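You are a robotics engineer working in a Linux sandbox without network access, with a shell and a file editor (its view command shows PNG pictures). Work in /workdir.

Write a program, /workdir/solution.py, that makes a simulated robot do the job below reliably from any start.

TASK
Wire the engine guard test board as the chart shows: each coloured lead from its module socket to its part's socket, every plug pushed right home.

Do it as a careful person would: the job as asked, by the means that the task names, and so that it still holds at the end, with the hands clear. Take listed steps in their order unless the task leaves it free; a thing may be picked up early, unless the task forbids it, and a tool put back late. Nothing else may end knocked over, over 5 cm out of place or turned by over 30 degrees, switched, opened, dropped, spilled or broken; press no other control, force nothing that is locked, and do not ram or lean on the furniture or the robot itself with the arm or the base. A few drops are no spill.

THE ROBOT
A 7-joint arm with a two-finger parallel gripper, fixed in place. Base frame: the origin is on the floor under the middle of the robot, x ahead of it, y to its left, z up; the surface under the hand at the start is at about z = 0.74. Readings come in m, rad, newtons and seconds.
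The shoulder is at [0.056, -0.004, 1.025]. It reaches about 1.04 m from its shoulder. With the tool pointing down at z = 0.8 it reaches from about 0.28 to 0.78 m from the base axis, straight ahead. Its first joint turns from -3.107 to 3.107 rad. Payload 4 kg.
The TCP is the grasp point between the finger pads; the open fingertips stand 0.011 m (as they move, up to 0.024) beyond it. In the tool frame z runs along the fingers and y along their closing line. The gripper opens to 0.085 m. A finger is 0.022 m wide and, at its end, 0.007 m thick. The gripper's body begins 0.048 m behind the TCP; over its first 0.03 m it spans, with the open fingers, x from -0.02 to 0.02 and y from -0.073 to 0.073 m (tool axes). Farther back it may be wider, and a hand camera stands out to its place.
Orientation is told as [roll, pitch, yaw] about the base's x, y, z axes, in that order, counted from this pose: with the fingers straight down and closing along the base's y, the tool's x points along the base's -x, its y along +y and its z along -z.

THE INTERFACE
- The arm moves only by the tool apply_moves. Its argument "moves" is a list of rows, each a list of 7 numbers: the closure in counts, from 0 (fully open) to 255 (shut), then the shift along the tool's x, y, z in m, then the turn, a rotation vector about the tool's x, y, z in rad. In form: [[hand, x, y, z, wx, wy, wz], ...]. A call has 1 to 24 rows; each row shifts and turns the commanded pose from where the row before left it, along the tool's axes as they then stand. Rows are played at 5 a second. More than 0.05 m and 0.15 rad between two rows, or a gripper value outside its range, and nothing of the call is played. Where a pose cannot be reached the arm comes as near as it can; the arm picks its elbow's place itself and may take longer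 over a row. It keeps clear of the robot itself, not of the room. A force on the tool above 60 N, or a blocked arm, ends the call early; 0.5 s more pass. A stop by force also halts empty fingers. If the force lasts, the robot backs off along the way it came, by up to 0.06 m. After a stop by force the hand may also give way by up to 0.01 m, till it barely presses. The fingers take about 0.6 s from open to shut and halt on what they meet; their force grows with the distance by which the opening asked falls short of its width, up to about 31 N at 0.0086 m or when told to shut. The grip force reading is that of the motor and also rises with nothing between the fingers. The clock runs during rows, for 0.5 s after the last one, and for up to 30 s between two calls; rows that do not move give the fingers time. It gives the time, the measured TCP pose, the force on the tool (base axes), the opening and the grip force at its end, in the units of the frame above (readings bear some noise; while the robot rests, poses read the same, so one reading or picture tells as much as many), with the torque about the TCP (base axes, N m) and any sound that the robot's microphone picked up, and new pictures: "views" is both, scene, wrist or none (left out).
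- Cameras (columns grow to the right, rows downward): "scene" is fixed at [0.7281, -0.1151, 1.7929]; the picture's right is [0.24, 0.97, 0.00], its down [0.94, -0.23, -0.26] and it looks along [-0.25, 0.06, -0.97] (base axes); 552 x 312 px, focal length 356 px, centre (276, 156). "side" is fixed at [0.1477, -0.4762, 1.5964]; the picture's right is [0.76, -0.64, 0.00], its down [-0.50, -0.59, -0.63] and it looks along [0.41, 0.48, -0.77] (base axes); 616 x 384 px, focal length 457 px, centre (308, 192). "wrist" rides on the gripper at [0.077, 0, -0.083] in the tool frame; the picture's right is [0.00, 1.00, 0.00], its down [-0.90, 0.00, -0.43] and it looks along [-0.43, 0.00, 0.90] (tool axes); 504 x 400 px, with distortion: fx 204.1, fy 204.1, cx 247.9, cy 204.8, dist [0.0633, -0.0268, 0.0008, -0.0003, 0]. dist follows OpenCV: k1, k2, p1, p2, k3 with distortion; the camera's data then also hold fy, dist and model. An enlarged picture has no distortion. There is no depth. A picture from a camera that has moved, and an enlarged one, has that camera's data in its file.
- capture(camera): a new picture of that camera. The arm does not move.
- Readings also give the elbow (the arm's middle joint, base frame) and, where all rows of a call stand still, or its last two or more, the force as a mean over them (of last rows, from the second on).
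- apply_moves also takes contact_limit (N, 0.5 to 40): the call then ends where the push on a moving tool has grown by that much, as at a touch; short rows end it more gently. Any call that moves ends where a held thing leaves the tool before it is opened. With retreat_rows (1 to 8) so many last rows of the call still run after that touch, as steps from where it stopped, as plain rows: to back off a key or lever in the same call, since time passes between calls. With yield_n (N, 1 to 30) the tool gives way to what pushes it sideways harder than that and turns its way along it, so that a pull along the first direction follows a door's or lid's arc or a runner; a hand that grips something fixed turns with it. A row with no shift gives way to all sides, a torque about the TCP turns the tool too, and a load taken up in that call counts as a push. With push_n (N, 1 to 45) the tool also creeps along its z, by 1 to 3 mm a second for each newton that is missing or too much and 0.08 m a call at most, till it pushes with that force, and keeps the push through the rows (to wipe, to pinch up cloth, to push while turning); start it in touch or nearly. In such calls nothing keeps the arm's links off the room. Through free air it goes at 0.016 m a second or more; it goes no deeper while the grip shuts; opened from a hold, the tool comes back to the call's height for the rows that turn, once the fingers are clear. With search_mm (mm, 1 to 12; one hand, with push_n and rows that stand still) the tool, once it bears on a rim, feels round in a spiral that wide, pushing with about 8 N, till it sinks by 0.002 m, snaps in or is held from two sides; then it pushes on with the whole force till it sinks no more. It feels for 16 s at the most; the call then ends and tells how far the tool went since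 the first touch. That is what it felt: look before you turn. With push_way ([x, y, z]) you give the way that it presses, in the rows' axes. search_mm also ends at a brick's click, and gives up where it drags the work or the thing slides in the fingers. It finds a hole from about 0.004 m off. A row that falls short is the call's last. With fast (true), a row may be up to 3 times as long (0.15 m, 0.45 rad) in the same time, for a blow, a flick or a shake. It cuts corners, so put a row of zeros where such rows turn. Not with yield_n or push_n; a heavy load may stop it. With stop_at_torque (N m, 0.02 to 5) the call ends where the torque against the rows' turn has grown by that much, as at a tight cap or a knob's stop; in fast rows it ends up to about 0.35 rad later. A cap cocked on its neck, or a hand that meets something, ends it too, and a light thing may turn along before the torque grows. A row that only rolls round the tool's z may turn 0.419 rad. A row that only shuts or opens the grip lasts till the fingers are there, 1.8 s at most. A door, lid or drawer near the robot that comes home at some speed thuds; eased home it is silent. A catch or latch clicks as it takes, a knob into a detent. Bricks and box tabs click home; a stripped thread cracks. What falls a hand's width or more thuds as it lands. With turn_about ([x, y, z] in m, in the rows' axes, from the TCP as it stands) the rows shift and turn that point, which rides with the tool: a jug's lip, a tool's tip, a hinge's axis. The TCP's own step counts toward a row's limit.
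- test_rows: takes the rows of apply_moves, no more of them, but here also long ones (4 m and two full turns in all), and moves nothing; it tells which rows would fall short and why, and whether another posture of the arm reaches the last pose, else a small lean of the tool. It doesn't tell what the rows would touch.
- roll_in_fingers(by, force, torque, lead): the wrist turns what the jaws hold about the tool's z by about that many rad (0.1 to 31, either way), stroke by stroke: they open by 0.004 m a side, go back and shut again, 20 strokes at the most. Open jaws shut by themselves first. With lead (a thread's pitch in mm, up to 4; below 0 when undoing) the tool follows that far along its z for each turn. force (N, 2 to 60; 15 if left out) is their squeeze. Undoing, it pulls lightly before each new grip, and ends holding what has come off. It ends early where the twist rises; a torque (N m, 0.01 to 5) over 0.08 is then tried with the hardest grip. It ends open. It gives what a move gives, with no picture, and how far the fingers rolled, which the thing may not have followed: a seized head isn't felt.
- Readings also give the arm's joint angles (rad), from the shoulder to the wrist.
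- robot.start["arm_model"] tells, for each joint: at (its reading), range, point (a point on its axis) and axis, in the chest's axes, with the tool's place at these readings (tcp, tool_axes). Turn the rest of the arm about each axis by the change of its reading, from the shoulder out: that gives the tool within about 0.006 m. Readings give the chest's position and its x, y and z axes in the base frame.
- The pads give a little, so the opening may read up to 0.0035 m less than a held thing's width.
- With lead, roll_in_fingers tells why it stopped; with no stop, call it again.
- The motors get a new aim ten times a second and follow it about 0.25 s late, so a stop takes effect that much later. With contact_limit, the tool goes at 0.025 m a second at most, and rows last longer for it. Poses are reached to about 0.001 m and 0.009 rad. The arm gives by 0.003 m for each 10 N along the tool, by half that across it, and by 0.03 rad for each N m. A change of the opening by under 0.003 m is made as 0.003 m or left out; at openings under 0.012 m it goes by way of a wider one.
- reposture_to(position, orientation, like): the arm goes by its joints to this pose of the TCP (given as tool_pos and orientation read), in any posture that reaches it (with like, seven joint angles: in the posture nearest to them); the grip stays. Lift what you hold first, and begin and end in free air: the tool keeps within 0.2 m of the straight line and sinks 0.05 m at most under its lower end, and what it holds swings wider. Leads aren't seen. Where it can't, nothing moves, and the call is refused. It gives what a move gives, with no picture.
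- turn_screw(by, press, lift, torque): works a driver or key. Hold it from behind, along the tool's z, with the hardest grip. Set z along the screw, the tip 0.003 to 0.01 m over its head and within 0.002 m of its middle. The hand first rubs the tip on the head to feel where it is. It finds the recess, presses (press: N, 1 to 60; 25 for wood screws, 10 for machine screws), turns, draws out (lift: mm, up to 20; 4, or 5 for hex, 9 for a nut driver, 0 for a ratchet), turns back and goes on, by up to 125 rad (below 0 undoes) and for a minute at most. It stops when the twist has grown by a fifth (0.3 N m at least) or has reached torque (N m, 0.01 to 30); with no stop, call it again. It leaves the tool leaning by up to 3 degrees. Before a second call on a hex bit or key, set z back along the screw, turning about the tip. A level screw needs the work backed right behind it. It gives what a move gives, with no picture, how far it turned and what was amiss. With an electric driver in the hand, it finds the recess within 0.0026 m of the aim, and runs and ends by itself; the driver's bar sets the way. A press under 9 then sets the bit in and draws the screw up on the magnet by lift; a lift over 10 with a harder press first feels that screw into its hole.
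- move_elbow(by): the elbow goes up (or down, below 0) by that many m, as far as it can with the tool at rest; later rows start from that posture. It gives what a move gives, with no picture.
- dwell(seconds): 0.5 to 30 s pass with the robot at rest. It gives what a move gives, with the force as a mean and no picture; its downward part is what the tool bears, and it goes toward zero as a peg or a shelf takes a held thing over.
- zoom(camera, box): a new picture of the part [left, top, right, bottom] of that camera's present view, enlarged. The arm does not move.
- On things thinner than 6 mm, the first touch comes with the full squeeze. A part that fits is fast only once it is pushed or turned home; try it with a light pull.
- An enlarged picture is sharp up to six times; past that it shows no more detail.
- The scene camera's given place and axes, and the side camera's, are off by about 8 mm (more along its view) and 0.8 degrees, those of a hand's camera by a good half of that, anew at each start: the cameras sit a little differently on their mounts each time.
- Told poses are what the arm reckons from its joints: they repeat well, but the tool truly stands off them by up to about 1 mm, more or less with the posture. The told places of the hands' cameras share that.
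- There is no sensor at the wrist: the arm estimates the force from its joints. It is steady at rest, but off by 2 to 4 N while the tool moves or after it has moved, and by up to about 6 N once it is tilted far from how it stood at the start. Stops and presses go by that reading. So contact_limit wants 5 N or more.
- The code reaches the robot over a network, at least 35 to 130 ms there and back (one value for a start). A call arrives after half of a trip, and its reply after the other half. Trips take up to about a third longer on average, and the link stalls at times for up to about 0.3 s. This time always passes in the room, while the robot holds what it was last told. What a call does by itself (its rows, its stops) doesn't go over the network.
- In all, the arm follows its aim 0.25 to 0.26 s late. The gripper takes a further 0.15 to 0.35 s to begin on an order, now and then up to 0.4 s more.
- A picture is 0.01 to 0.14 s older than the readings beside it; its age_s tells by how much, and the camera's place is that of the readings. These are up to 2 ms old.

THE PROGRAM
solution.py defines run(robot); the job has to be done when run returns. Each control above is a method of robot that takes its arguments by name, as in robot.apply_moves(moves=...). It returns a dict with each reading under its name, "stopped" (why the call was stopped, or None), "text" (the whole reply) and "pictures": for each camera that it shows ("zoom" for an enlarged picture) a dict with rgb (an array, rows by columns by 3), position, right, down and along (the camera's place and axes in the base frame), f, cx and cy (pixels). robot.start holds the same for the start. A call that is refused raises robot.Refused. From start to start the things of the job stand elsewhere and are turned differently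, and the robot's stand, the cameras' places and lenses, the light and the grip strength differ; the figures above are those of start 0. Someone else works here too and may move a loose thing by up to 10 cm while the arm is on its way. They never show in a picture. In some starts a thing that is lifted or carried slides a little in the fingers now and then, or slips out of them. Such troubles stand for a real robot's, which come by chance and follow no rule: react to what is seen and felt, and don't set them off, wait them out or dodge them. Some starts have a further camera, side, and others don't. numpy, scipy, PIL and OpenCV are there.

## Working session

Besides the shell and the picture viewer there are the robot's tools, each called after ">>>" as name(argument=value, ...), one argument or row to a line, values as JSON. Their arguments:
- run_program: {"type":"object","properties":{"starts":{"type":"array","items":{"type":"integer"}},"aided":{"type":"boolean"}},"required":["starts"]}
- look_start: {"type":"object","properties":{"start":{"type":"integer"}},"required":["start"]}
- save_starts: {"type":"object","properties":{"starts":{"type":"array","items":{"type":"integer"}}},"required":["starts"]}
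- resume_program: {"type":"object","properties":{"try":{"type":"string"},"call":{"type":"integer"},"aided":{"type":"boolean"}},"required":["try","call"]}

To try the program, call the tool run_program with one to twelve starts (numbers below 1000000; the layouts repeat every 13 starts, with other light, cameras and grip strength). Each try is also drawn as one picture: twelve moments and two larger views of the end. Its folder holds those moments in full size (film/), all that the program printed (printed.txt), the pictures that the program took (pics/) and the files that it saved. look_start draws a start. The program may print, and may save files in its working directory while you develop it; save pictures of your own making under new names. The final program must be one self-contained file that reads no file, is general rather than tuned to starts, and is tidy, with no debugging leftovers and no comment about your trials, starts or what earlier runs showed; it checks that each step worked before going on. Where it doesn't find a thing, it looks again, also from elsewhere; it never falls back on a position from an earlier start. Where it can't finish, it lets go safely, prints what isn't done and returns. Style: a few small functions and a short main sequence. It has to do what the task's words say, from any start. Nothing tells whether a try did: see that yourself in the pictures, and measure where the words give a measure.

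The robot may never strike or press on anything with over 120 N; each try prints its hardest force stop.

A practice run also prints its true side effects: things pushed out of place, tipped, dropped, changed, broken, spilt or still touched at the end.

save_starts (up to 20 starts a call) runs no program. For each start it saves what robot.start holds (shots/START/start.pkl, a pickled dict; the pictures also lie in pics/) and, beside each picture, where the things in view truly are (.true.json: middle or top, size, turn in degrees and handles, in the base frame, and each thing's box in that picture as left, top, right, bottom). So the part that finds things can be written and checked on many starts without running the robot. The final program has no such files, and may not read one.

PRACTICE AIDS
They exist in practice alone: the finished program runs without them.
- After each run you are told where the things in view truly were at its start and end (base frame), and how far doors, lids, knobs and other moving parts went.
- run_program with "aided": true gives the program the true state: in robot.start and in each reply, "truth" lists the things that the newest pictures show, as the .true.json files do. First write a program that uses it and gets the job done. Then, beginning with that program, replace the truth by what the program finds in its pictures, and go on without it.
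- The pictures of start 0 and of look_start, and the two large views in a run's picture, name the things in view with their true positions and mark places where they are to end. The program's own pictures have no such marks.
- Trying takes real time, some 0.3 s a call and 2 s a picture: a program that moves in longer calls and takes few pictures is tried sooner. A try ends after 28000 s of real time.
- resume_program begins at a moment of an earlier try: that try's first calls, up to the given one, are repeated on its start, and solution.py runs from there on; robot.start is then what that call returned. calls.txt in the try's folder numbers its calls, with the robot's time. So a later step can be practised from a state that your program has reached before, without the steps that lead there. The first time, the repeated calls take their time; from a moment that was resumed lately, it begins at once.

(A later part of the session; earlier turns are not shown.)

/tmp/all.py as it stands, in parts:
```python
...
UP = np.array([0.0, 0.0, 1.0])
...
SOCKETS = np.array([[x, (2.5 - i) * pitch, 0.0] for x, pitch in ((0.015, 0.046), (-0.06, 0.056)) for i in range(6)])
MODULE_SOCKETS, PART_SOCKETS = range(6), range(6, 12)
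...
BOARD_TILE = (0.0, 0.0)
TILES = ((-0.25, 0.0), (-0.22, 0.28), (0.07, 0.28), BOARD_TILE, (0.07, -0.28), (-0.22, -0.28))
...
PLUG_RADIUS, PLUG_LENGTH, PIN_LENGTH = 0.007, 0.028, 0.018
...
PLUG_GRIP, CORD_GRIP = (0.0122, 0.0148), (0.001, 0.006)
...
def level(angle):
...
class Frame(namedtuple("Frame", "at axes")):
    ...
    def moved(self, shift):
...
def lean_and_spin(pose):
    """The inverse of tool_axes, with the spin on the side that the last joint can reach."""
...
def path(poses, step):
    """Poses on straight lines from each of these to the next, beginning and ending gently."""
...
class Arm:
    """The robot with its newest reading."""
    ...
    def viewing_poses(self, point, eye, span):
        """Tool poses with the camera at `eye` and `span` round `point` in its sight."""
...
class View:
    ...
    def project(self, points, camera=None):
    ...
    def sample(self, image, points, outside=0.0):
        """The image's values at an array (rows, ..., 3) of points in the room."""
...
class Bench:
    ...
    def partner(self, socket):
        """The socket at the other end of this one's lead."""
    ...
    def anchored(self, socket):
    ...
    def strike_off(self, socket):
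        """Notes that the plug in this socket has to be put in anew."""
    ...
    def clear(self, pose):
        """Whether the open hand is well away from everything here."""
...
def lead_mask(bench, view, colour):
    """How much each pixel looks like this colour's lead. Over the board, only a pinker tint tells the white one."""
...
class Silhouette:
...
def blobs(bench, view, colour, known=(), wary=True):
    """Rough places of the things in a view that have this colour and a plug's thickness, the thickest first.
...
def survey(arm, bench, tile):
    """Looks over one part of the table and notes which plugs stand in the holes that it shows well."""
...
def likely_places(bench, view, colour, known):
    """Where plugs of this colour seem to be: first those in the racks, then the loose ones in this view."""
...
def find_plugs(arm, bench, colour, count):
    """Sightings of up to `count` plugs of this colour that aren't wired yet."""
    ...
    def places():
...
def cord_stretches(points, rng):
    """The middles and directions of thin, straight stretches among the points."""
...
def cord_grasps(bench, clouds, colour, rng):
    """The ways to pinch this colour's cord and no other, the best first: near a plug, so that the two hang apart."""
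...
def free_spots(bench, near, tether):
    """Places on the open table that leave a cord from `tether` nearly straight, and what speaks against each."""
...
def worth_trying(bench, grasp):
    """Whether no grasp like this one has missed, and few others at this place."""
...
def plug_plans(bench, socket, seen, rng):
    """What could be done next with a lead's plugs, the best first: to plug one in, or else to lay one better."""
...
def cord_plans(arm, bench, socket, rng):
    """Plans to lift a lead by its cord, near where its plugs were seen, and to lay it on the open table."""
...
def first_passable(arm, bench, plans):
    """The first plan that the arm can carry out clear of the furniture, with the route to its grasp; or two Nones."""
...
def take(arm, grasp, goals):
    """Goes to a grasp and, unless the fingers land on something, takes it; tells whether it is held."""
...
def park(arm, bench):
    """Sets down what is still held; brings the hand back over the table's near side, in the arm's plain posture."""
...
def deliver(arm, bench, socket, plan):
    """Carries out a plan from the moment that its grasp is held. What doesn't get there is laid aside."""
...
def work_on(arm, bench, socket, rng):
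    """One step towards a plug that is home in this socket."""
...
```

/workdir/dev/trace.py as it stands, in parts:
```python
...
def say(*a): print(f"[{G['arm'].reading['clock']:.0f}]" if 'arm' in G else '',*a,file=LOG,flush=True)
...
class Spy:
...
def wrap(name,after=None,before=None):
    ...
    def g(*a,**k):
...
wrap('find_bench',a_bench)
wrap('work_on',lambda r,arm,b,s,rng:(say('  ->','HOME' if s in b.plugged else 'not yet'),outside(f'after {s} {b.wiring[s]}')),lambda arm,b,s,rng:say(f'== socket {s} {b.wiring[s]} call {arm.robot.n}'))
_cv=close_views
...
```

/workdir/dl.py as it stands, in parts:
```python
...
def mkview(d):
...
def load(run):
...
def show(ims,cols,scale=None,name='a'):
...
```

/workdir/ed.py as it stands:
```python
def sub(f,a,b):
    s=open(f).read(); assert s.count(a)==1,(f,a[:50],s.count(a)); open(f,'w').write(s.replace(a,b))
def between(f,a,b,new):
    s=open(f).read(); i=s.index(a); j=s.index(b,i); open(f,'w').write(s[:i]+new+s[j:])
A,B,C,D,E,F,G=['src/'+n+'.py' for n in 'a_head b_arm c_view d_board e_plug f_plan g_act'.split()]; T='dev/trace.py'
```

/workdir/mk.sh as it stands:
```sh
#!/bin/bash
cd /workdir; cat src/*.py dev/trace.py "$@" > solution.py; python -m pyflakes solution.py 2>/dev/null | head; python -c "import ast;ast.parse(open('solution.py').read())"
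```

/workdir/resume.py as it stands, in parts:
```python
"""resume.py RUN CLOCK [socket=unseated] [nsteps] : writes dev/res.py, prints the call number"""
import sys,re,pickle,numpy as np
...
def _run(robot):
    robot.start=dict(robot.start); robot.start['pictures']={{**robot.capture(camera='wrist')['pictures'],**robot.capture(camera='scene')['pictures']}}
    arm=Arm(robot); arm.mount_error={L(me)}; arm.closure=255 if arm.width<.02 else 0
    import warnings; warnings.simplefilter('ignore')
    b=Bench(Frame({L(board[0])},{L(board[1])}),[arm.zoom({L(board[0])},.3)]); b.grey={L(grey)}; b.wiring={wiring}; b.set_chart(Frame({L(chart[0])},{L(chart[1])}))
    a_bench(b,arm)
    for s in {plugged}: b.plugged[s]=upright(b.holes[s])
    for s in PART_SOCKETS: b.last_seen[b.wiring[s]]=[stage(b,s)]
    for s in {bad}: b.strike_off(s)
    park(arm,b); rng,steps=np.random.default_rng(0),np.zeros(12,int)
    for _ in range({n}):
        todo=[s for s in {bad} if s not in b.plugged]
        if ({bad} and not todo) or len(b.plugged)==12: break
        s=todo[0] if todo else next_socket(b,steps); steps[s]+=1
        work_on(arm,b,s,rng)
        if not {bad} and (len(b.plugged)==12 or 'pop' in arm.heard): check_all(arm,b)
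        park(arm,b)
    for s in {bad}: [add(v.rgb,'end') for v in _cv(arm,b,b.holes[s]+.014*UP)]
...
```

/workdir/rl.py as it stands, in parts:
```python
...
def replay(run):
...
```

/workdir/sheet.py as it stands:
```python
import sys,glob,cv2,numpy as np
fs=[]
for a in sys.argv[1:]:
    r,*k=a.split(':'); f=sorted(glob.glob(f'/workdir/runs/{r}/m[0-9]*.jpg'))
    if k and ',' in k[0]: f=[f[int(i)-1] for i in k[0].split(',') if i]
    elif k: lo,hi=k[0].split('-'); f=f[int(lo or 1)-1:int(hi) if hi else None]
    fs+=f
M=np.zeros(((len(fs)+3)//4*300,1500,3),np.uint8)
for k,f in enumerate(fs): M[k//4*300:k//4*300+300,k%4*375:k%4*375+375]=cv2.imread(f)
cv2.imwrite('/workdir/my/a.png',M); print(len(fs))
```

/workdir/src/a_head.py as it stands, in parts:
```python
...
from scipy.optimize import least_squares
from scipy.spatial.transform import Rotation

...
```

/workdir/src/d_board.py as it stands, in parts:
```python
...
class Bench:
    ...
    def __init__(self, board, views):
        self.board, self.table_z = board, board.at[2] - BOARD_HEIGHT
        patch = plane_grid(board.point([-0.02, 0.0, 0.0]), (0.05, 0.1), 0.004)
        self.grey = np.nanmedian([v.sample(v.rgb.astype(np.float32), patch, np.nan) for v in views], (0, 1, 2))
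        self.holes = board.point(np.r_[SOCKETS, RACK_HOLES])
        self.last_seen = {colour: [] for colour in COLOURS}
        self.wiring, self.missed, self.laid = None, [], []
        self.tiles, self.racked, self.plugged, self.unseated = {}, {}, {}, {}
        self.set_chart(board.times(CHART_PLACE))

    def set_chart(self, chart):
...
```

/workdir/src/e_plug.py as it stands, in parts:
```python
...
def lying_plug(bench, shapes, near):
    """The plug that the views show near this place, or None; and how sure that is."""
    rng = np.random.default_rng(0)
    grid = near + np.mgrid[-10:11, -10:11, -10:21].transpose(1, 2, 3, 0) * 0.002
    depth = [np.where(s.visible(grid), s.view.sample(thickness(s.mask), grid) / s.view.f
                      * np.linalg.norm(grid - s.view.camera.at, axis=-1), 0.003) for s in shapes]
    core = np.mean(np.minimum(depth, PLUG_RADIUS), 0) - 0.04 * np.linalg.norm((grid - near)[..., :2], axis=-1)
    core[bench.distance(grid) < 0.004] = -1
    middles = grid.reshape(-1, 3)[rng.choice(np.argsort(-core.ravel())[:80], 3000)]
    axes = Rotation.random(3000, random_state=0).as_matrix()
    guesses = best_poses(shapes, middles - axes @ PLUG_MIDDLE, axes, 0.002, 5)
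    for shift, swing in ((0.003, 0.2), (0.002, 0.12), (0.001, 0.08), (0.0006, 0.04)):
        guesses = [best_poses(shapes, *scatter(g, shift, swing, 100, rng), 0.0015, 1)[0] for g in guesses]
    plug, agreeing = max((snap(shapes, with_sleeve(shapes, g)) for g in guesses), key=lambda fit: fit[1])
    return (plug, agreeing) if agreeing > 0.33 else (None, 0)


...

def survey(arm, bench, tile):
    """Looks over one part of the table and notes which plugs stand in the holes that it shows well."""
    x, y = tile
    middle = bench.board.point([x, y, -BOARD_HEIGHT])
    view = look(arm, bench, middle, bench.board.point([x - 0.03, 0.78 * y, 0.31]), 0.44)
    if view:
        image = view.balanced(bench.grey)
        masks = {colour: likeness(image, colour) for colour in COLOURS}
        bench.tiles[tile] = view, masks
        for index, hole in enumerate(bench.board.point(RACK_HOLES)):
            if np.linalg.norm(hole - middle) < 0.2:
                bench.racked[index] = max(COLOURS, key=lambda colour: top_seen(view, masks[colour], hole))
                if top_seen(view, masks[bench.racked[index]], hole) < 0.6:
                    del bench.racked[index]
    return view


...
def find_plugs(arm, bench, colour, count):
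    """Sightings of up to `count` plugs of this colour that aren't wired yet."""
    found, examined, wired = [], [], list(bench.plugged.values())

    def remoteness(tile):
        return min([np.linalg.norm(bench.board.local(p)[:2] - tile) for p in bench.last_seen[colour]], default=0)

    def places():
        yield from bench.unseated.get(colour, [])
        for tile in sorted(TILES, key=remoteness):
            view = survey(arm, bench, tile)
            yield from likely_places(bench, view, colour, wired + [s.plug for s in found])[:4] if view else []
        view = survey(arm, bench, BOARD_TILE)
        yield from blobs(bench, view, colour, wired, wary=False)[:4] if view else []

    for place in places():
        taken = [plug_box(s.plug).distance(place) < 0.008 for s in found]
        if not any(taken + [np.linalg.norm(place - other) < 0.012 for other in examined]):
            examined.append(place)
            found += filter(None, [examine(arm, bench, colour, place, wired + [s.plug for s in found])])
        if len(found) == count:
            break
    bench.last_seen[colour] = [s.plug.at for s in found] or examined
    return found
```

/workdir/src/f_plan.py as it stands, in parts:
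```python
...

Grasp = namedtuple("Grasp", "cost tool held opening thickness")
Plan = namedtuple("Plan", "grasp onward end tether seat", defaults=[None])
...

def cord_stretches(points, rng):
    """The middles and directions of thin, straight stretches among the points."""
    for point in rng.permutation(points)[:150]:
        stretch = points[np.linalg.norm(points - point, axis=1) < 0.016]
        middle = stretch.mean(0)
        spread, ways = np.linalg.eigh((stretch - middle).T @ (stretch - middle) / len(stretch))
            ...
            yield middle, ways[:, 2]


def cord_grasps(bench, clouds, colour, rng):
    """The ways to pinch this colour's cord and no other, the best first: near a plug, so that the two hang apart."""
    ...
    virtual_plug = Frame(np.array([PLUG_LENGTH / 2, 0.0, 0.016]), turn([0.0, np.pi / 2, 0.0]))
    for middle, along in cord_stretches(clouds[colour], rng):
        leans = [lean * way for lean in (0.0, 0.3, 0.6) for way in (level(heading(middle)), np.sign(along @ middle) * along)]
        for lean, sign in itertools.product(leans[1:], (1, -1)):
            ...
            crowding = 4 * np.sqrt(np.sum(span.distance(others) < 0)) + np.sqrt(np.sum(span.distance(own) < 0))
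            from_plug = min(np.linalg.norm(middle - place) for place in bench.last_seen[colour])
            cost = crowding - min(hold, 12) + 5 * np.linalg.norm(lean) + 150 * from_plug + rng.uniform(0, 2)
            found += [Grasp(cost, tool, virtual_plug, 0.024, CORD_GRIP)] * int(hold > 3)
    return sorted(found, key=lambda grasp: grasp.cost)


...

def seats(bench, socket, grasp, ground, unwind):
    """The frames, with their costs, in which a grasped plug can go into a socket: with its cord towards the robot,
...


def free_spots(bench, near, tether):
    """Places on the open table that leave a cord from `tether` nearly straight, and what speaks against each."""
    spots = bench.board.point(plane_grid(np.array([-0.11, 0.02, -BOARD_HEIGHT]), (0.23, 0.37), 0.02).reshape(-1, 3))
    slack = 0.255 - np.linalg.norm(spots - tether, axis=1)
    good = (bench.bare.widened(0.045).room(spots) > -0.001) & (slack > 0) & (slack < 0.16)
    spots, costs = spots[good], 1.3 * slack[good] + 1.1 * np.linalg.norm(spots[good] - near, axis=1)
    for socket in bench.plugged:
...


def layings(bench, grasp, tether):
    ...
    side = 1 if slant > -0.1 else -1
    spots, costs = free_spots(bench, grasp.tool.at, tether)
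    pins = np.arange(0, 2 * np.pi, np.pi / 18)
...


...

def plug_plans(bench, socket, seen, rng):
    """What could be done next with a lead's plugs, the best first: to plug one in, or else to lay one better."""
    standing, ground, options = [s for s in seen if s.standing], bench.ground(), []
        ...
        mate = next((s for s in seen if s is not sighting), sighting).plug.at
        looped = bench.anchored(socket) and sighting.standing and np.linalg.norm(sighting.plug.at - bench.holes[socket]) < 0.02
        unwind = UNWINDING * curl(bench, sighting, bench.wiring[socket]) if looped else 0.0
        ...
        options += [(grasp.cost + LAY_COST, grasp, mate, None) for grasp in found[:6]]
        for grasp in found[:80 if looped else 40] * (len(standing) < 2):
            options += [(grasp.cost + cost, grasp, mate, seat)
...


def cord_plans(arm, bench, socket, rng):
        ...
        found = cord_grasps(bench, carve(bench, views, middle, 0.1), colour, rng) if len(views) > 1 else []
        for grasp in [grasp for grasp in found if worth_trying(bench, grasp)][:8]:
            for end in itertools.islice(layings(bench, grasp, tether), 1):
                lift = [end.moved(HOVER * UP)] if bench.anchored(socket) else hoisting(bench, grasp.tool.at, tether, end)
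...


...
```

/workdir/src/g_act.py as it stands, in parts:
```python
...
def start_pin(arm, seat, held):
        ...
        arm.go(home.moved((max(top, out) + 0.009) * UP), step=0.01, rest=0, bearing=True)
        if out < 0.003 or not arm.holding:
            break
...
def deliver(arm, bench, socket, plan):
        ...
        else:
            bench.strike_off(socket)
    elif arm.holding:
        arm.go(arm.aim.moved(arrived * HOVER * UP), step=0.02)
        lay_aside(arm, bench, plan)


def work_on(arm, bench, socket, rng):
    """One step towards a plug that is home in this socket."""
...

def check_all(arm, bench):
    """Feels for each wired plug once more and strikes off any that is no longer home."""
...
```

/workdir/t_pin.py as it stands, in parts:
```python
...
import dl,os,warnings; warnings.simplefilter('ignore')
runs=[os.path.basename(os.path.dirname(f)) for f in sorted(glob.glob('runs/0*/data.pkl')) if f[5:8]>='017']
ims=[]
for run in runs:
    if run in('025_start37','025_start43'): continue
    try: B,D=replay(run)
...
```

View /workdir/my/a.png

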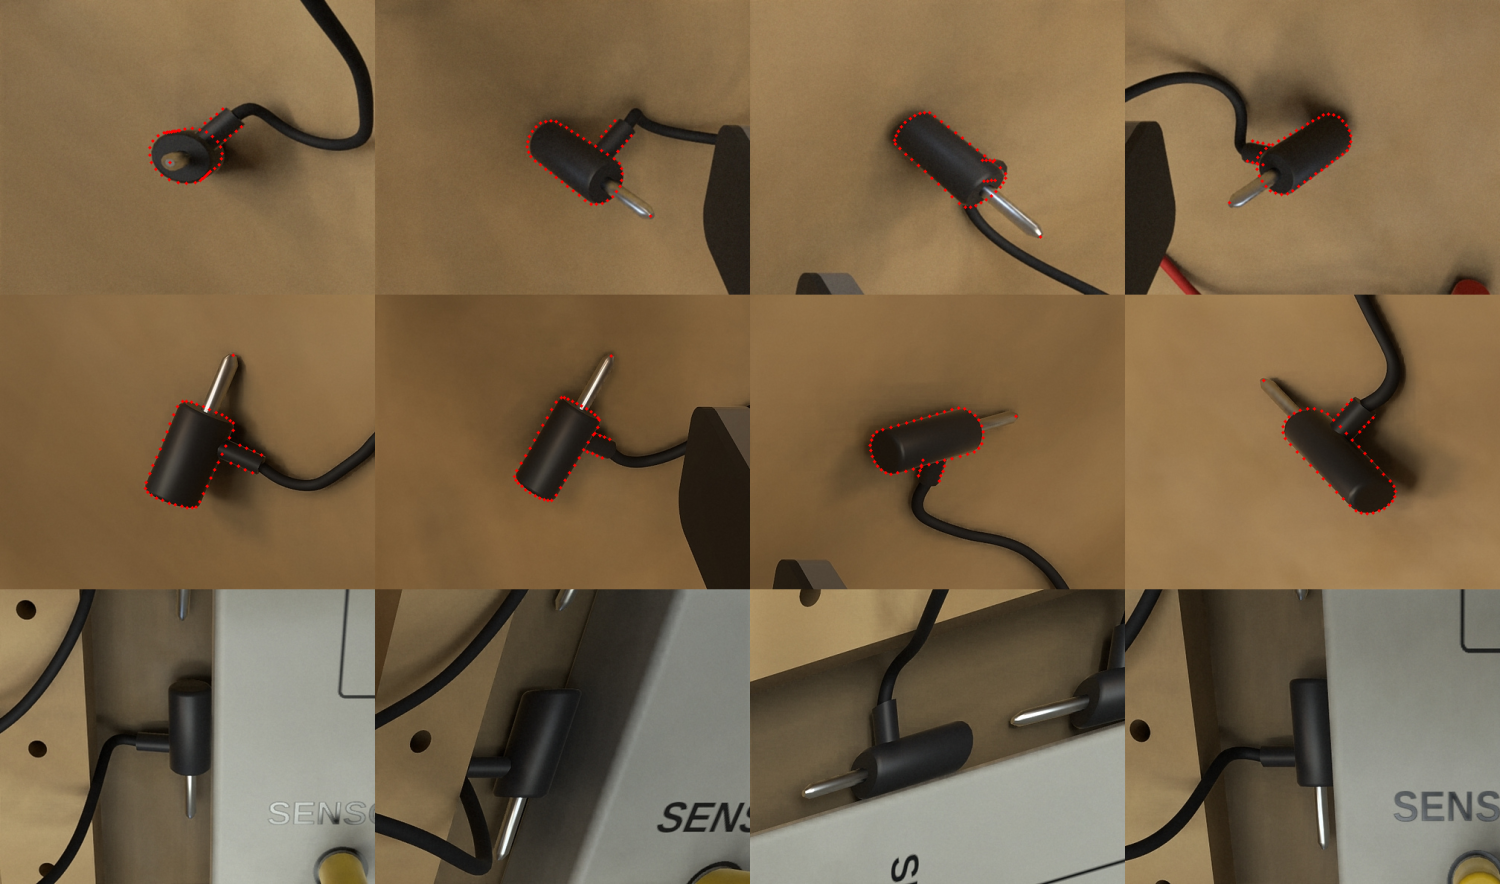

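```bash
cd /workdir && export OMP_NUM_THREADS=1 && python - <<'E'
from ed import *
sub(E,"if agreeing > 0.33 else","if agreeing > 0.37 else")
sub(E,"[s.plug.at for s in found] or examined","[s.plug.at for s in found] or examined + bench.last_seen[colour][-2:]")
sub(D,"        self.tiles, self.racked, self.plugged, self.unseated = {}, {}, {}, {}\n","        self.tiles, self.racked, self.plugged, self.unseated = {}, {}, {}, {}\n        self.vain_presses = [0] * len(SOCKETS)\n")
sub(F,'''def seats(bench,''','''def stands_in(bench, sighting, socket):
    return sighting.standing and np.linalg.norm(sighting.plug.at - bench.holes[socket]) < 0.02


def pinched(bench, socket, views):
    """Where another lead's cord runs under the plug in this socket: the socket of that lead's end to be moved. Else None."""
    rim = bench.holes[socket] + 0.002 * UP + 0.0105 * np.array([[level(angle) for angle in np.arange(0, 2 * np.pi, 0.1)]])
    shares = {None: 0.03}
    for other, colour in zip(MODULE_SOCKETS, bench.wiring):
        if colour != bench.wiring[socket]:
            share = np.sort([view.sample(lead_mask(bench, view, colour), rim) for view in views], 0)[1].mean()
            shares[other if bench.anchored(other) else bench.partner(other)] = share / (3 if colour == "white" else 1)
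    return max(shares, key=shares.get)


def seats(bench,''')
sub(F,'''def plug_plans(bench, socket, seen, rng):
    """What could be done next with a lead's plugs, the best first: to plug one in, or else to lay one better."""''','''def plug_plans(bench, socket, seen, rng, aside):
    """What could be done next with a lead's plugs, the best first: to plug one in, unless it is to go aside,
    or else to lay one better."""''')
sub(F,"bench.anchored(socket) and sighting.standing and np.linalg.norm(sighting.plug.at - bench.holes[socket]) < 0.02","bench.anchored(socket) and stands_in(bench, sighting, socket)")
sub(F,"* (len(standing) < 2):","* (len(standing) < 2 and not aside):")
sub(G,"        if out < 0.003 or not arm.holding:","        if out < min(stops[0], PIN_LENGTH) - 0.0022 or out < 0.003 or not arm.holding:")
sub(G,'''        else:
            bench.strike_off(socket)
    elif''','''        else:
            bench.strike_off(socket)
            bench.vain_presses[socket] += 1
    elif''')
between(G,"def work_on(","def check_all",'''def work_on(arm, bench, socket, rng, aside=False):
    """One step towards a plug that is home in this socket. A plug that again and again stays proud goes aside,
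    and so does another lead that lies under it."""
    colour = bench.wiring[socket]
    seen = find_plugs(arm, bench, colour, 1 if bench.anchored(socket) else 2)
    proud = [s for s in seen if stands_in(bench, s, socket) and bench.vain_presses[socket] > 1]
    park(arm, bench)
    plans = itertools.chain(plug_plans(bench, socket, seen, rng, aside or proud), cord_plans(arm, bench, socket, rng))
    plan, goals = first_passable(arm, bench, plans)
    if not plan:
        bench.missed.clear()
        if bench.anchored(socket):
            bench.strike_off(bench.partner(socket))
    elif not take(arm, plan.grasp, goals):
        bench.missed.append(plan.grasp.tool)
    else:
        bench.unseated.pop(colour, None)
        deliver(arm, bench, socket, plan)
        bench.racked = {hole: c for hole, c in bench.racked.items() if c != colour}
        bench.last_seen[colour] = [plan.tether] + [arm.aim.at] * (socket not in bench.plugged)
        if proud:
            clear_socket(arm, bench, socket, proud[0].views, rng)


def clear_socket(arm, bench, socket, views, rng):
    bench.vain_presses[socket] = 0
    other = pinched(bench, socket, views)
    if other is not None:
        bench.strike_off(other)
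        park(arm, bench)
        work_on(arm, bench, other, rng, aside=True)


''')
sub(T,"wrap('work_on',lambda r,arm,b,s,rng:(","wrap('pinched',lambda r,*a:say('  pinched',r))\nwrap('work_on',lambda r,arm,b,s,rng:(")
E
awk -F'[][]' '$2>=1720 && $2<=1930' runs/025_start42/log.txt | cut -c1-160; python resume.py 025_start42 1844 11 4
```

```text
[1726]   no plan
[1726]   -> not yet
[1729] == socket 11 black call 1051
[1744]   examine black -60,-140,14 4 -60,-140,0 tilt0 pin102 slv-159/0 standing
[1771]   plan insert  cost-15 at -61,-140,36 lean0 spin12 slant0 open0.03 sleeve-157
[1790]    !  ['heard: pop'] F [0.8, 0.7, -0.6] w 0.0131
[1794]   take True 0.0131 
[1814]   carry True 0.0131 -61,-140,102
[1825]   start_pin True 25/0/2 13/0/1 12/1/1 9/3/2 7/3/2 5/4/2 4/8/4 4/1/2
[1841]    ! stopped in row 3: the force on the tool passed its limit at 73 N (the readings are from after the stop); the commanded pose is now the measured one 
[1844]   press 11 False 18.9/1/2 3.2/12/2 1.3/12/1 1.3/16/2 1.3/21/2 1.3/24/3 1.3/29/4 2.0/30/0
[1844]   -> not yet
[1844] == inspect
[1855]   press 4 True 20.0/-1/2 -0.2/5/2
[1865]   press 6 True 20.0/-1/1 -0.3/6/1
[1874]   press 7 True 20.0/1/3 -0.2/6/1
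[1884]   press 8 True 20.2/2/1 -0.4/7/1
[1894]   press 9 True 20.6/0/2 -0.4/8/0
[1903]   press 10 True 19.6/1/1 -0.2/8/3
[1903] checked 6
[1908] == socket 11 black call 1157
[1923]   examine black -60,-140,14 4 -60,-140,2 tilt0 pin97 slv-157/0 standing
call 1122 plugged [8, 7, 6, 10, 9, 4]
```

```bash
cd /workdir && export OMP_NUM_THREADS=1 && python resume.py 025_start42 1844 11 8 && python - <<'E'
from ed import *
R='dev/res.py'
sub(R,"    park(arm,b); rng","    b.vain_presses[11]=2\n    park(arm,b); rng")
sub(R,"todo=[s for s in [11] if","todo=[s for s in [11,4] if")
E
./mk.sh dev/res.py
```

```text
call 1122 plugged [8, 7, 6, 10, 9, 4]
```

>>> resume_program(
  try="025_start42",
  call=1122,
)

```text
start 42: the program ran to its end; ended at 2367 s after 295 calls; force stops 1, the hardest at 73 N; side effects: none; picture: runs/026_start42/film.png
truly, at the start (base frame, m): green test lead middle [0.541, 0.238, 0.749]; green test plug middle [0.466, 0.188, 0.746], turned 17.0 degrees; green test plug middle [0.535, 0.159, 0.77], turned 57.0 degrees; black test lead middle [0.611, 0.197, 0.766]; black test plug middle [0.597, 0.142, 0.747], turned -94.0 degrees; black test plug middle [0.63, 0.14, 0.75], turned 105.0 degrees; blue test lead middle [0.696, 0.137, 0.787]; blue test plug middle [0.71, 0.138, 0.746], turned -71.0 degrees; blue test plug middle [0.759, 0.126, 0.746], turned 146.0 degrees; yellow test lead middle [0.524, -0.389, 0.748]; yellow test plug middle [0.451, -0.334, 0.747], turned -73.0 degrees; yellow test plug middle [0.547, -0.297, 0.77], turned -91.0 degrees; red test lead middle [0.574, -0.327, 0.761]; red test plug middle [0.564, -0.264, 0.746], turned 107.0 degrees; red test plug middle [0.631, -0.297, 0.77], turned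 -90.0 degrees; white test lead middle [0.687, -0.391, 0.748]
truly, at the end (base frame, m): green test lead middle [0.433, -0.029, 0.761]; green test plug middle [0.392, -0.127, 0.746], turned 41.0 degrees; green test plug middle [0.545, -0.03, 0.775], turned 159.0 degrees; black test lead middle [0.42, -0.171, 0.759]; black test plug middle [0.293, -0.212, 0.75], turned 36.0 degrees; black test plug middle [0.545, -0.2, 0.775], turned -175.0 degrees; blue test lead middle [0.501, -0.116, 0.774]; blue test plug middle [0.62, -0.129, 0.775], turned -178.0 degrees; blue test plug middle [0.401, -0.105, 0.747], turned -36.0 degrees; yellow test lead middle [0.405, 0.109, 0.759]; yellow test plug middle [0.294, 0.194, 0.747], turned -56.0 degrees; yellow test plug middle [0.545, 0.082, 0.775], turned 159.0 degrees; red test lead middle [0.425, -0.155, 0.775]; red test plug middle [0.346, -0.215, 0.755], turned 149.0 degrees; red test plug middle [0.545, -0.146, 0.775], turned -157.0 degrees; white test lead middle [0.431, 0.099, 0.759]
plugged 7 clock 2366.7
```

```bash
cd /workdir && cut -c1-190 runs/026_start42/log.txt; python sheet.py 026_start42
```

```text
[1845] bench [ 0.61   -0.06    0.7704] [ 0.0048  0.0041 -0.0011 -0.0062 -0.0089  0.0038] ['yellow', 'green', 'white', 'red', 'blue', 'black', 'yellow', 'white', 'green', 'blue', 'red', 'blac
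[1850] == socket 11 black call 7
[1865]   examine black -60,-140,14 4 -60,-140,2 tilt0 pin124 slv-156/0 standing
[1891]   examine black -298,-267,-19 4 -295,-256,-25 tilt73 pin62 slv-31/-11
[1898]   plan lay  cost-15 at -60,-140,39 lean0 spin-26 slant0 open0.03 
[1919]    !  ['heard: pop'] F [1.2, 0.4, -1.0] w 0.0137
[1923]   take True 0.0137 
[1944]   carry True 0.0137 -192,-40,76
[1950]   laid at -193,-41,10 pin 40 slv -79
[1950]   pinched 4
[1957] == socket 4 blue call 60
[1968]   examine blue 15,-69,14 4 15,-69,0 tilt0 pin60 slv154/0 standing
[1974]   curl 1.0
[1974]   plan lay  cost-16 at 16,-69,37 lean0 spin15 slant0 open0.03 
[1994]    !  ['heard: pop'] F [-0.1, 1.3, -0.1] w 0.0131
[1998]   take True 0.0131 
[2012]   carry True 0.0131 -220,-194,76
[2017]   laid at -220,-193,11 pin -90 slv 37
[2017]   -> not yet
[2017]   -> not yet
[2026] == socket 11 black call 96
[2046]   examine black -173,-17,-19 4 -165,-23,-24 tilt89 pin-45 slv-135/4
[2069]   examine black -250,-227,-19 4 -248,-217,-24 tilt73 pin68 slv-26/-13
[2076]   plan insert  cost-15 at -260,-245,-4 lean28 spin-112 slant-45 open0.03 sleeve-174
[2096]   take True 0.0137 
[2120]   carry True 0.0137 -58,-150,101
[2132]   start_pin True 25/3/4 14/3/4 12/5/4 10/6/4 7/6/3 6/8/3 5/10/4 5/3/3
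[2143]    !  ['heard: snap'] F [0.2, 0.8, 10.3] w 0.0
[2152]   press 11 True 19.1/0/2 4.1/14/0 -0.1/10/1 -0.4/14/1 -0.4/18/1 -0.4/21/2 -0.4/26/3
[2152]   -> HOME
[2161] == socket 4 blue call 171
[2178]   examine blue -154,-10,-20 4 -163,-6,-24 tilt90 pin163 slv-107/28
[2206]   cord grasps 238 {'green': 692, 'white': 129, 'red': 326, 'blue': 1393, 'black': 110}
[2206]   plan lay cord cost0 at -130,-48,46 lean0 spin11 slant90 open0.024 
[2221]    !  ['heard: pop'] F [1.2, 0.7, -1.1] w 0.0016
[2223]   take True 0.0016 
[2233]   carry True 0.0016 -300,-70,61
[2240]   laid at -300,-70,-4 pin 50 slv 0
[2240]   -> not yet
[2246] == socket 4 blue call 222
[2268]   examine blue -232,-12,-19 4 -232,-4,-24 tilt90 pin100 slv-170/29
[2280]   plan insert  cost-5 at -226,-39,-7 lean56 spin100 slant34 open0.03 sleeve-180
[2299]   take True 0.0137 
[2311]   carry True 0.0131 7,-55,101
[2323]   start_pin True 25/0/0 14/-1/3 13/3/1 12/6/0 11/8/0 7/5/2 7/8/1 7/-1/1
[2339]    !  ['heard: snap'] F [-1.6, 1.3, 22.8] w 0.0
[2344]   press 4 True 19.8/1/1 5.8/15/2 5.1/17/2 4.6/20/2 4.1/22/1 3.9/25/1 -0.4/23/2 -0.4/27/2
[2344]   -> HOME
[2367] end
12
```

View /workdir/my/a.png

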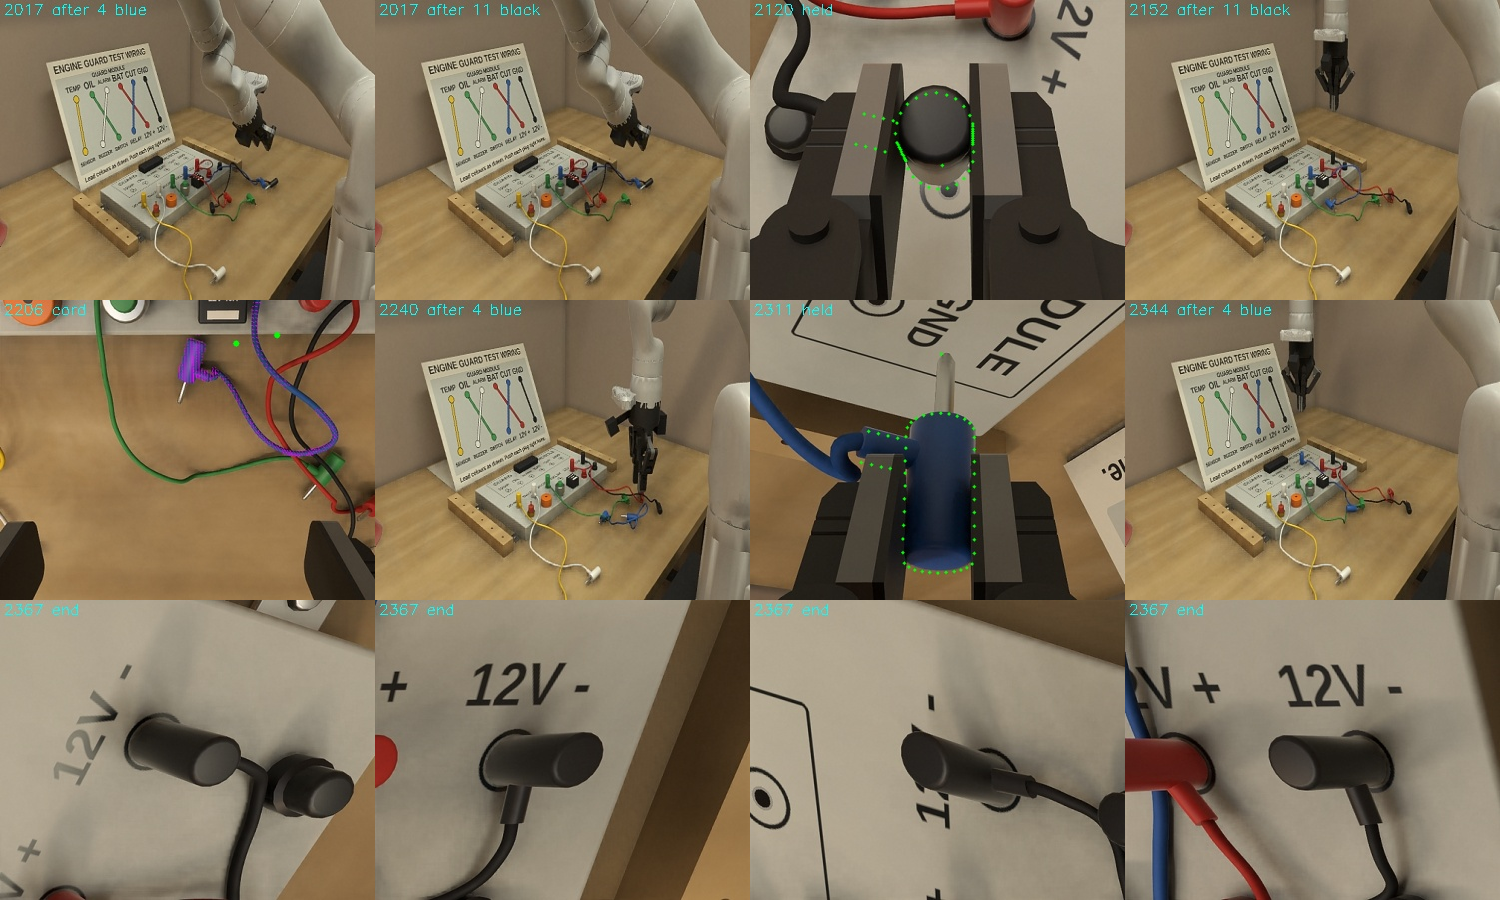

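```bash
cd /workdir && export OMP_NUM_THREADS=1 && cp -r src /tmp/src026 && python - <<'E'
from ed import *
sub(A,"from scipy.spatial.transform","from scipy.sparse.csgraph import dijkstra\nfrom scipy.spatial.transform")
sub(F,'"cost tool held opening thickness")','"cost tool held opening thickness from_plug", defaults=[0.0])')
between(F,"def cord_stretches(","def cord_grasps",'''def cord_stretches(points, plugs, rng):
    """Thin, straight stretches among the points: their middles, directions and distances along the cord from a plug."""
    nodes = np.r_[plugs, rng.permutation(points)[:200]]
    gaps = np.linalg.norm(nodes[:, None] - nodes, axis=-1)
    lengths = dijkstra(gaps + 4 * np.maximum(gaps - 0.018, 0), indices=range(len(plugs)), min_only=True)
    for point, length in zip(nodes[len(plugs):], lengths[len(plugs):]):
        stretch = points[np.linalg.norm(points - point, axis=1) < 0.016]
        middle = stretch.mean(0)
        spread, ways = np.linalg.eigh((stretch - middle).T @ (stretch - middle) / len(stretch))
        if len(stretch) > 20 and spread[2] > 0.0075 ** 2 and spread[1] < 0.0026 ** 2:
            yield middle, ways[:, 2], length


''')
sub(F,"for middle, along in cord_stretches(clouds[colour], rng):","for middle, along, from_plug in cord_stretches(clouds[colour], bench.last_seen[colour], rng):")
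sub(F,"            from_plug = min(np.linalg.norm(middle - place) for place in bench.last_seen[colour])\n","")
sub(F,"150 * from_plug","120 * min(from_plug, 0.2)")
sub(F,"virtual_plug, 0.024, CORD_GRIP)]","virtual_plug, 0.024, CORD_GRIP, from_plug)]")
sub(F,'''def free_spots(bench, near, tether):
    """Places on the open table that leave a cord from `tether` nearly straight,''','''def free_spots(bench, grasp, tether):
    """Places on the open table that leave a grasped cord nearly straight from `tether`,''')
sub(F,"slack = 0.255 - np","slack = 0.255 - min(grasp.from_plug, 0.11) - np")
sub(F,"spots[good] - near,","spots[good] - grasp.tool.at,")
sub(F,"free_spots(bench, grasp.tool.at, tether)","free_spots(bench, grasp, tether)")
E
cat > t_c2.py <<'E'
from rl import *
import os,warnings; warnings.simplefilter('ignore')
runs=[os.path.basename(os.path.dirname(f)) for f in sorted(glob.glob('runs/0*/data.pkl')) if f[5:8]>='019']
ims=[]
for run in runs:
    if run in('025_start37','025_start43'): continue
    try: B,D=replay(run)
    except Exception: continue
    for d in D:
        if d[0]!='cord': continue
        c=d[2]; ex=[e for e in D if e[0]=='examine' and e[2]==c and d[1]-90<e[1]<=d[1]]
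        B.last_seen[c]=[e[6][0] for e in ex if e[6] is not None][-2:] or [e[3] for e in ex]
        if not B.last_seen[c]: continue
        r=cord_grasps(B,d[4],c,np.random.default_rng(0))
        if not r: continue
        print(len(ims),run,int(d[1]),c,[(round(g.cost),round(g.from_plug*1000)) for g in r[:4]],flush=True)
        v=mkview(d[3][0]); im=v.rgb.copy()
        for q in v.project(r[0].tool.point([[0,y,.02] for y in(-.012,.012)])): cv2.circle(im,(int(q[0]),int(q[1])),8,(255,0,255),-1)
        cv2.putText(im,f'{len(ims)} {c}',(5,40),0,1.4,(0,255,255),3); ims.append(im)
show(ims,5)
E
time python t_c2.py
```

```text
0 019_start27 948 black [(-3, 53), (-3, 53), (-2, 53), (-2, 53)]
1 019_start29 662 black [(-3, 64), (-3, 64), (-2, 64), (-1, 64)]
2 019_start29 888 blue [(-2, 49), (-2, 50), (-1, 49), (-1, 84)]
3 019_start30 144 white [(0, 99), (1, 99), (1, 100), (1, 107)]
4 019_start31 989 blue [(30, 109), (32, 109), (38, 112), (39, 45)]
5 019_start32 386 white [(-2, 63), (-2, 54), (-2, 70), (-2, 73)]
6 019_start33 986 blue [(1, 40), (1, 40), (5, 40), (5, 40)]
7 024_start26 2943 blue [(10, 50), (10, 50), (11, 49), (11, 49)]
8 025_start38 1804 white [(17, 139), (18, 137), (18, 137), (19, 139)]
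9 025_start40 1183 black [(-1, 67), (0, 70), (0, 70), (1, 67)]
10 025_start40 1256 black [(-2, 54), (-2, 54), (-2, 59), (-1, 73)]
11 025_start42 617 black [(-4, 68), (-3, 59), (-3, 59), (-3, 68)]
12 025_start42 965 blue [(-1, 57), (0, 97), (1, 57), (1, 97)]
13 025_start44 996 blue [(19, 83), (19, 80), (20, 83), (21, 80)]
14 026_start42 2205 blue [(12, 199), (13, 199), (13, 196), (13, 196)]
real	0m13.068s
user	0m10.451s
sys	0m0.952s
```

View /workdir/my/a.png

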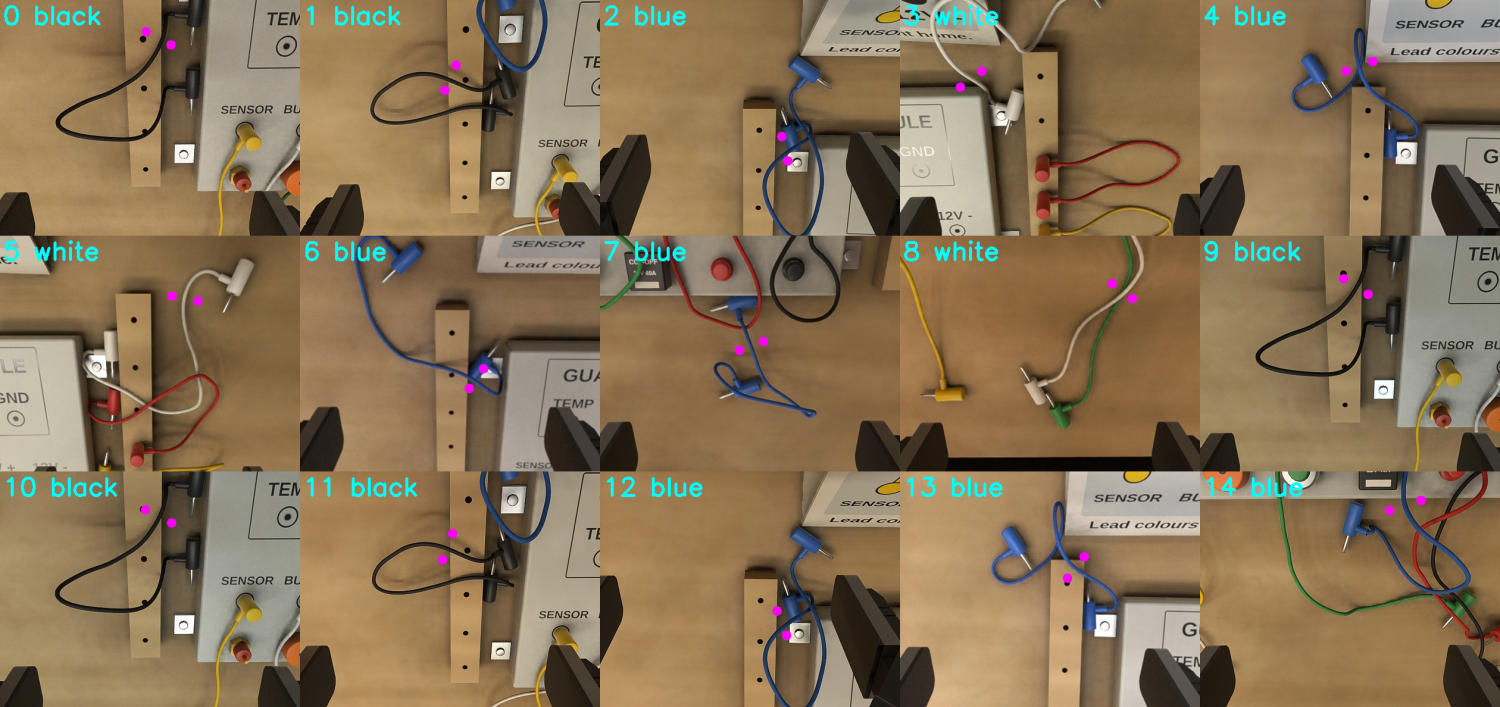

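```bash
cd /workdir && export OMP_NUM_THREADS=1 && python - <<'E'
from ed import *
sub(F,"for lean in (0.0, 0.3, 0.6) for way","for lean in (0.0, 0.3, 0.6, -0.35) for way")
sub(F,'''        for grasp in [grasp for grasp in found if worth_trying(bench, grasp)][:8]:
''','''        found = [grasp for grasp in found if grasp.from_plug < 0.14 or not bench.anchored(socket)]
        for grasp in [grasp for grasp in found if worth_trying(bench, grasp)][:8]:
''')
E
sed -i 's/        if not r: continue/        r=[g for g in r if g.from_plug<.14]\n        if not r: continue/' t_c2.py; python t_c2.py
```

```text
0 019_start27 948 black [(-3, 53), (-2, 53), (-1, 53), (-1, 53)]
1 019_start29 662 black [(-4, 50), (-3, 50), (-3, 64), (-2, 64)]
2 019_start29 888 blue [(-2, 49), (-2, 50), (-1, 49), (-1, 84)]
3 019_start30 144 white [(0, 99), (1, 99), (1, 100), (1, 107)]
4 019_start31 989 blue [(30, 109), (32, 109), (38, 112), (39, 45)]
5 019_start32 386 white [(-3, 65), (-2, 54), (-2, 70), (-2, 73)]
6 019_start33 986 blue [(0, 40), (1, 40), (4, 40), (5, 74)]
7 024_start26 2943 blue [(9, 50), (10, 49), (10, 49), (10, 51)]
8 025_start38 1804 white [(12, 41), (12, 41), (13, 43), (13, 41)]
9 025_start40 1183 black [(-1, 67), (-1, 67), (0, 70), (0, 70)]
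10 025_start40 1256 black [(-2, 54), (-2, 54), (-1, 59), (-1, 66)]
11 025_start42 617 black [(-4, 50), (-4, 52), (-3, 59), (-3, 52)]
12 025_start42 965 blue [(-1, 57), (0, 97), (1, 57), (1, 97)]
13 025_start44 996 blue [(19, 83), (19, 80), (20, 83), (21, 80)]
14 026_start42 2205 blue [(16, 37), (17, 37), (19, 37), (19, 36)]
```

View /workdir/my/a.png

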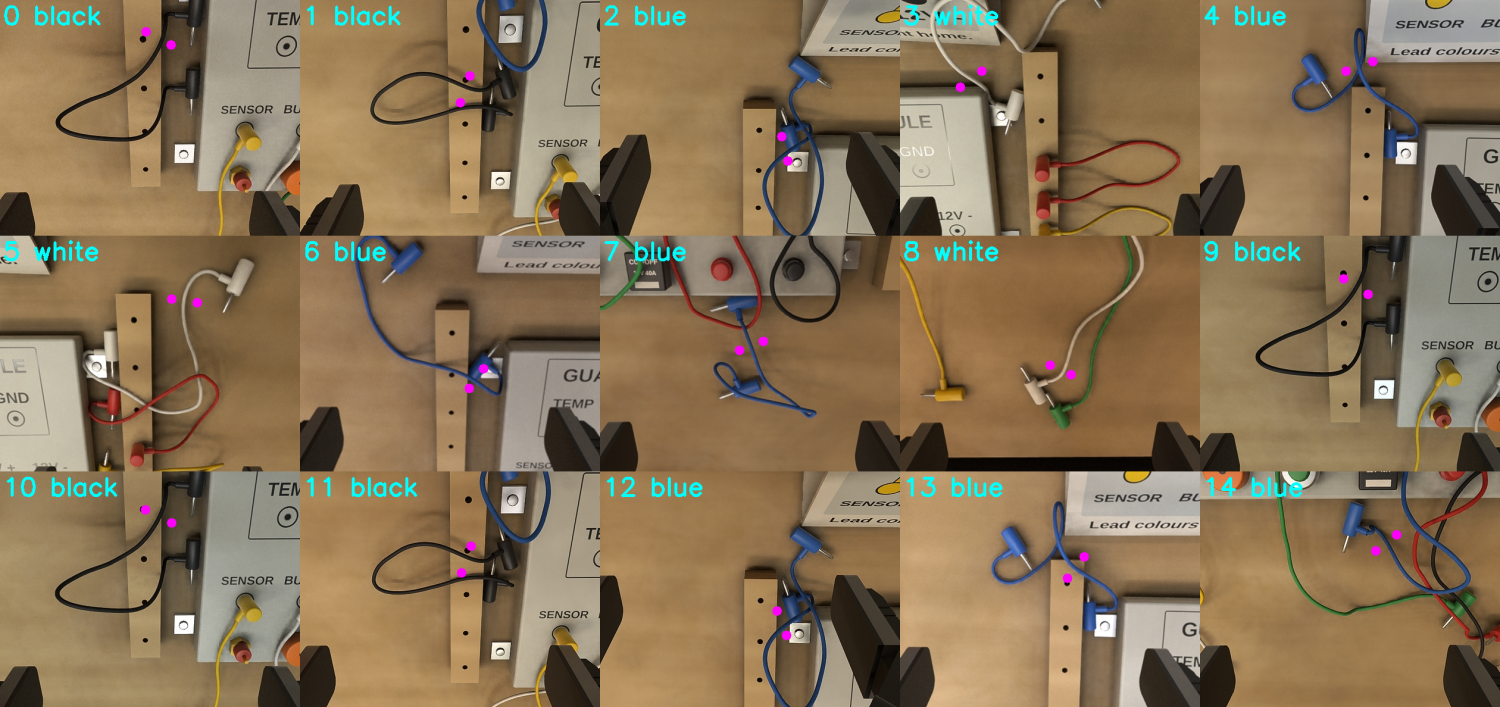

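```bash
cd /workdir && export OMP_NUM_THREADS=1 && python - <<'E'
from ed import *
sub(F,'''indices=range(len(plugs)), min_only=True)
    for point, length in zip(nodes[len(plugs):], lengths[len(plugs):]):''','''indices=range(len(plugs)), min_only=True)[len(plugs):]
    for point, length in zip(nodes[len(plugs):], lengths - lengths.min(initial=9.0)):''')
sub(E,"examined + bench.last_seen[colour][-2:]","examined[:2] + bench.last_seen[colour][-1:]")
sub(E,"def survey(arm, bench, tile):","def survey(arm, bench, tile, aside=0.0):")
sub(E,"[x - 0.03, 0.78 * y, 0.31]","[x - 0.03 - aside, 0.78 * y + np.copysign(aside, y), 0.31]")
between(E,"        for tile in sorted(TILES, key=remoteness):","    for place in places():",'''        for aside in (0.0, 0.06):
            for tile in sorted(TILES, key=remoteness):
                view = survey(arm, bench, tile, aside)
                yield from likely_places(bench, view, colour, wired + [s.plug for s in found])[:4] if view else []
            if found:
                break
            view = survey(arm, bench, BOARD_TILE, aside)
            yield from blobs(bench, view, colour, wired, wary=False)[:4] if view else []

''')
sub(E,'''that aren't wired yet."""''','''that aren't wired yet. If there is none, it looks again
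    from elsewhere."""''')
sub(G,'''        bench.missed.clear()
        if bench.anchored(socket):
            bench.strike_off(bench.partner(socket))
''','''        if bench.anchored(socket) and not bench.missed:
            bench.strike_off(bench.partner(socket))
        bench.missed.clear()
''')
E
cat > t_edge.py <<'E'
from rl import *
import warnings; warnings.simplefilter('ignore')
B,D=replay('026_start42'); rng=np.random.default_rng(0)
print(list(cord_stretches(np.zeros((0,3)),[np.zeros(3)],rng)))
st=pickle.load(open(sorted(glob.glob('shots/*/start.pkl'))[0],'rb'))
class R: start=st; Refused=KeyError
arm=Arm(R)
for aside in (0,.06):
  for x,y in TILES:
    m=B.board.point([x,y,-.03]); eye=B.board.point([x - 0.03 - aside, 0.78 * y + np.copysign(aside, y), 0.31])
    p=list(filter(B.clear,arm.viewing_poses(m,eye,.44))); print(aside,x,y,len(p),p and np.round(lean_and_spin(p[0])[1],1))
E
python t_edge.py; cat src/*.py > /tmp/final.py; python -m pyflakes /tmp/final.py; awk 'length>125{print FILENAME":"FNR": "length}' src/*.py; wc /tmp/final.py
python - <<'E'
import ast,re
s=open('/tmp/final.py').read(); t=ast.parse(s)
names={n.name for n in ast.walk(t) if isinstance(n,(ast.FunctionDef,ast.ClassDef))}|{n.id for n in ast.walk(t) if isinstance(n,ast.Name) and isinstance(n.ctx,ast.Store)}|{n.attr for n in ast.walk(t) if isinstance(n,ast.Attribute) and isinstance(n.ctx,ast.Store)}|{a.asname or a.name for n in ast.walk(t) if isinstance(n,(ast.Import,ast.ImportFrom)) for a in n.names}
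print([n for n in names if len(re.findall(r'\b'+n+r'\b',s))<2])
E
```

```text
[]
0 -0.25 0.0 8 -0.0
0 -0.22 0.28 20 -0.0
0 0.07 0.28 20 -0.0
0 0.0 0.0 14 0.0
0 0.07 -0.28 20 -0.0
0 -0.22 -0.28 22 -0.0
0.06 -0.25 0.0 14 1.3
0.06 -0.22 0.28 21 -0.0
0.06 0.07 0.28 29 0.0
0.06 0.0 0.0 29 -0.0
0.06 0.07 -0.28 32 0.0
0.06 -0.22 -0.28 23 -1.3
src/d_board.py:203: 133
src/e_plug.py:36: 127
src/e_plug.py:148: 131
src/f_plan.py:90: 132
src/f_plan.py:120: 131
src/f_plan.py:185: 130
src/f_plan.py:188: 139
src/f_plan.py:209: 130
src/g_act.py:186: 133
src/g_act.py:190: 129
 1354  8797 70827 /tmp/final.py
['run', 'at_height']
python3.13: No module named pyflakes
```

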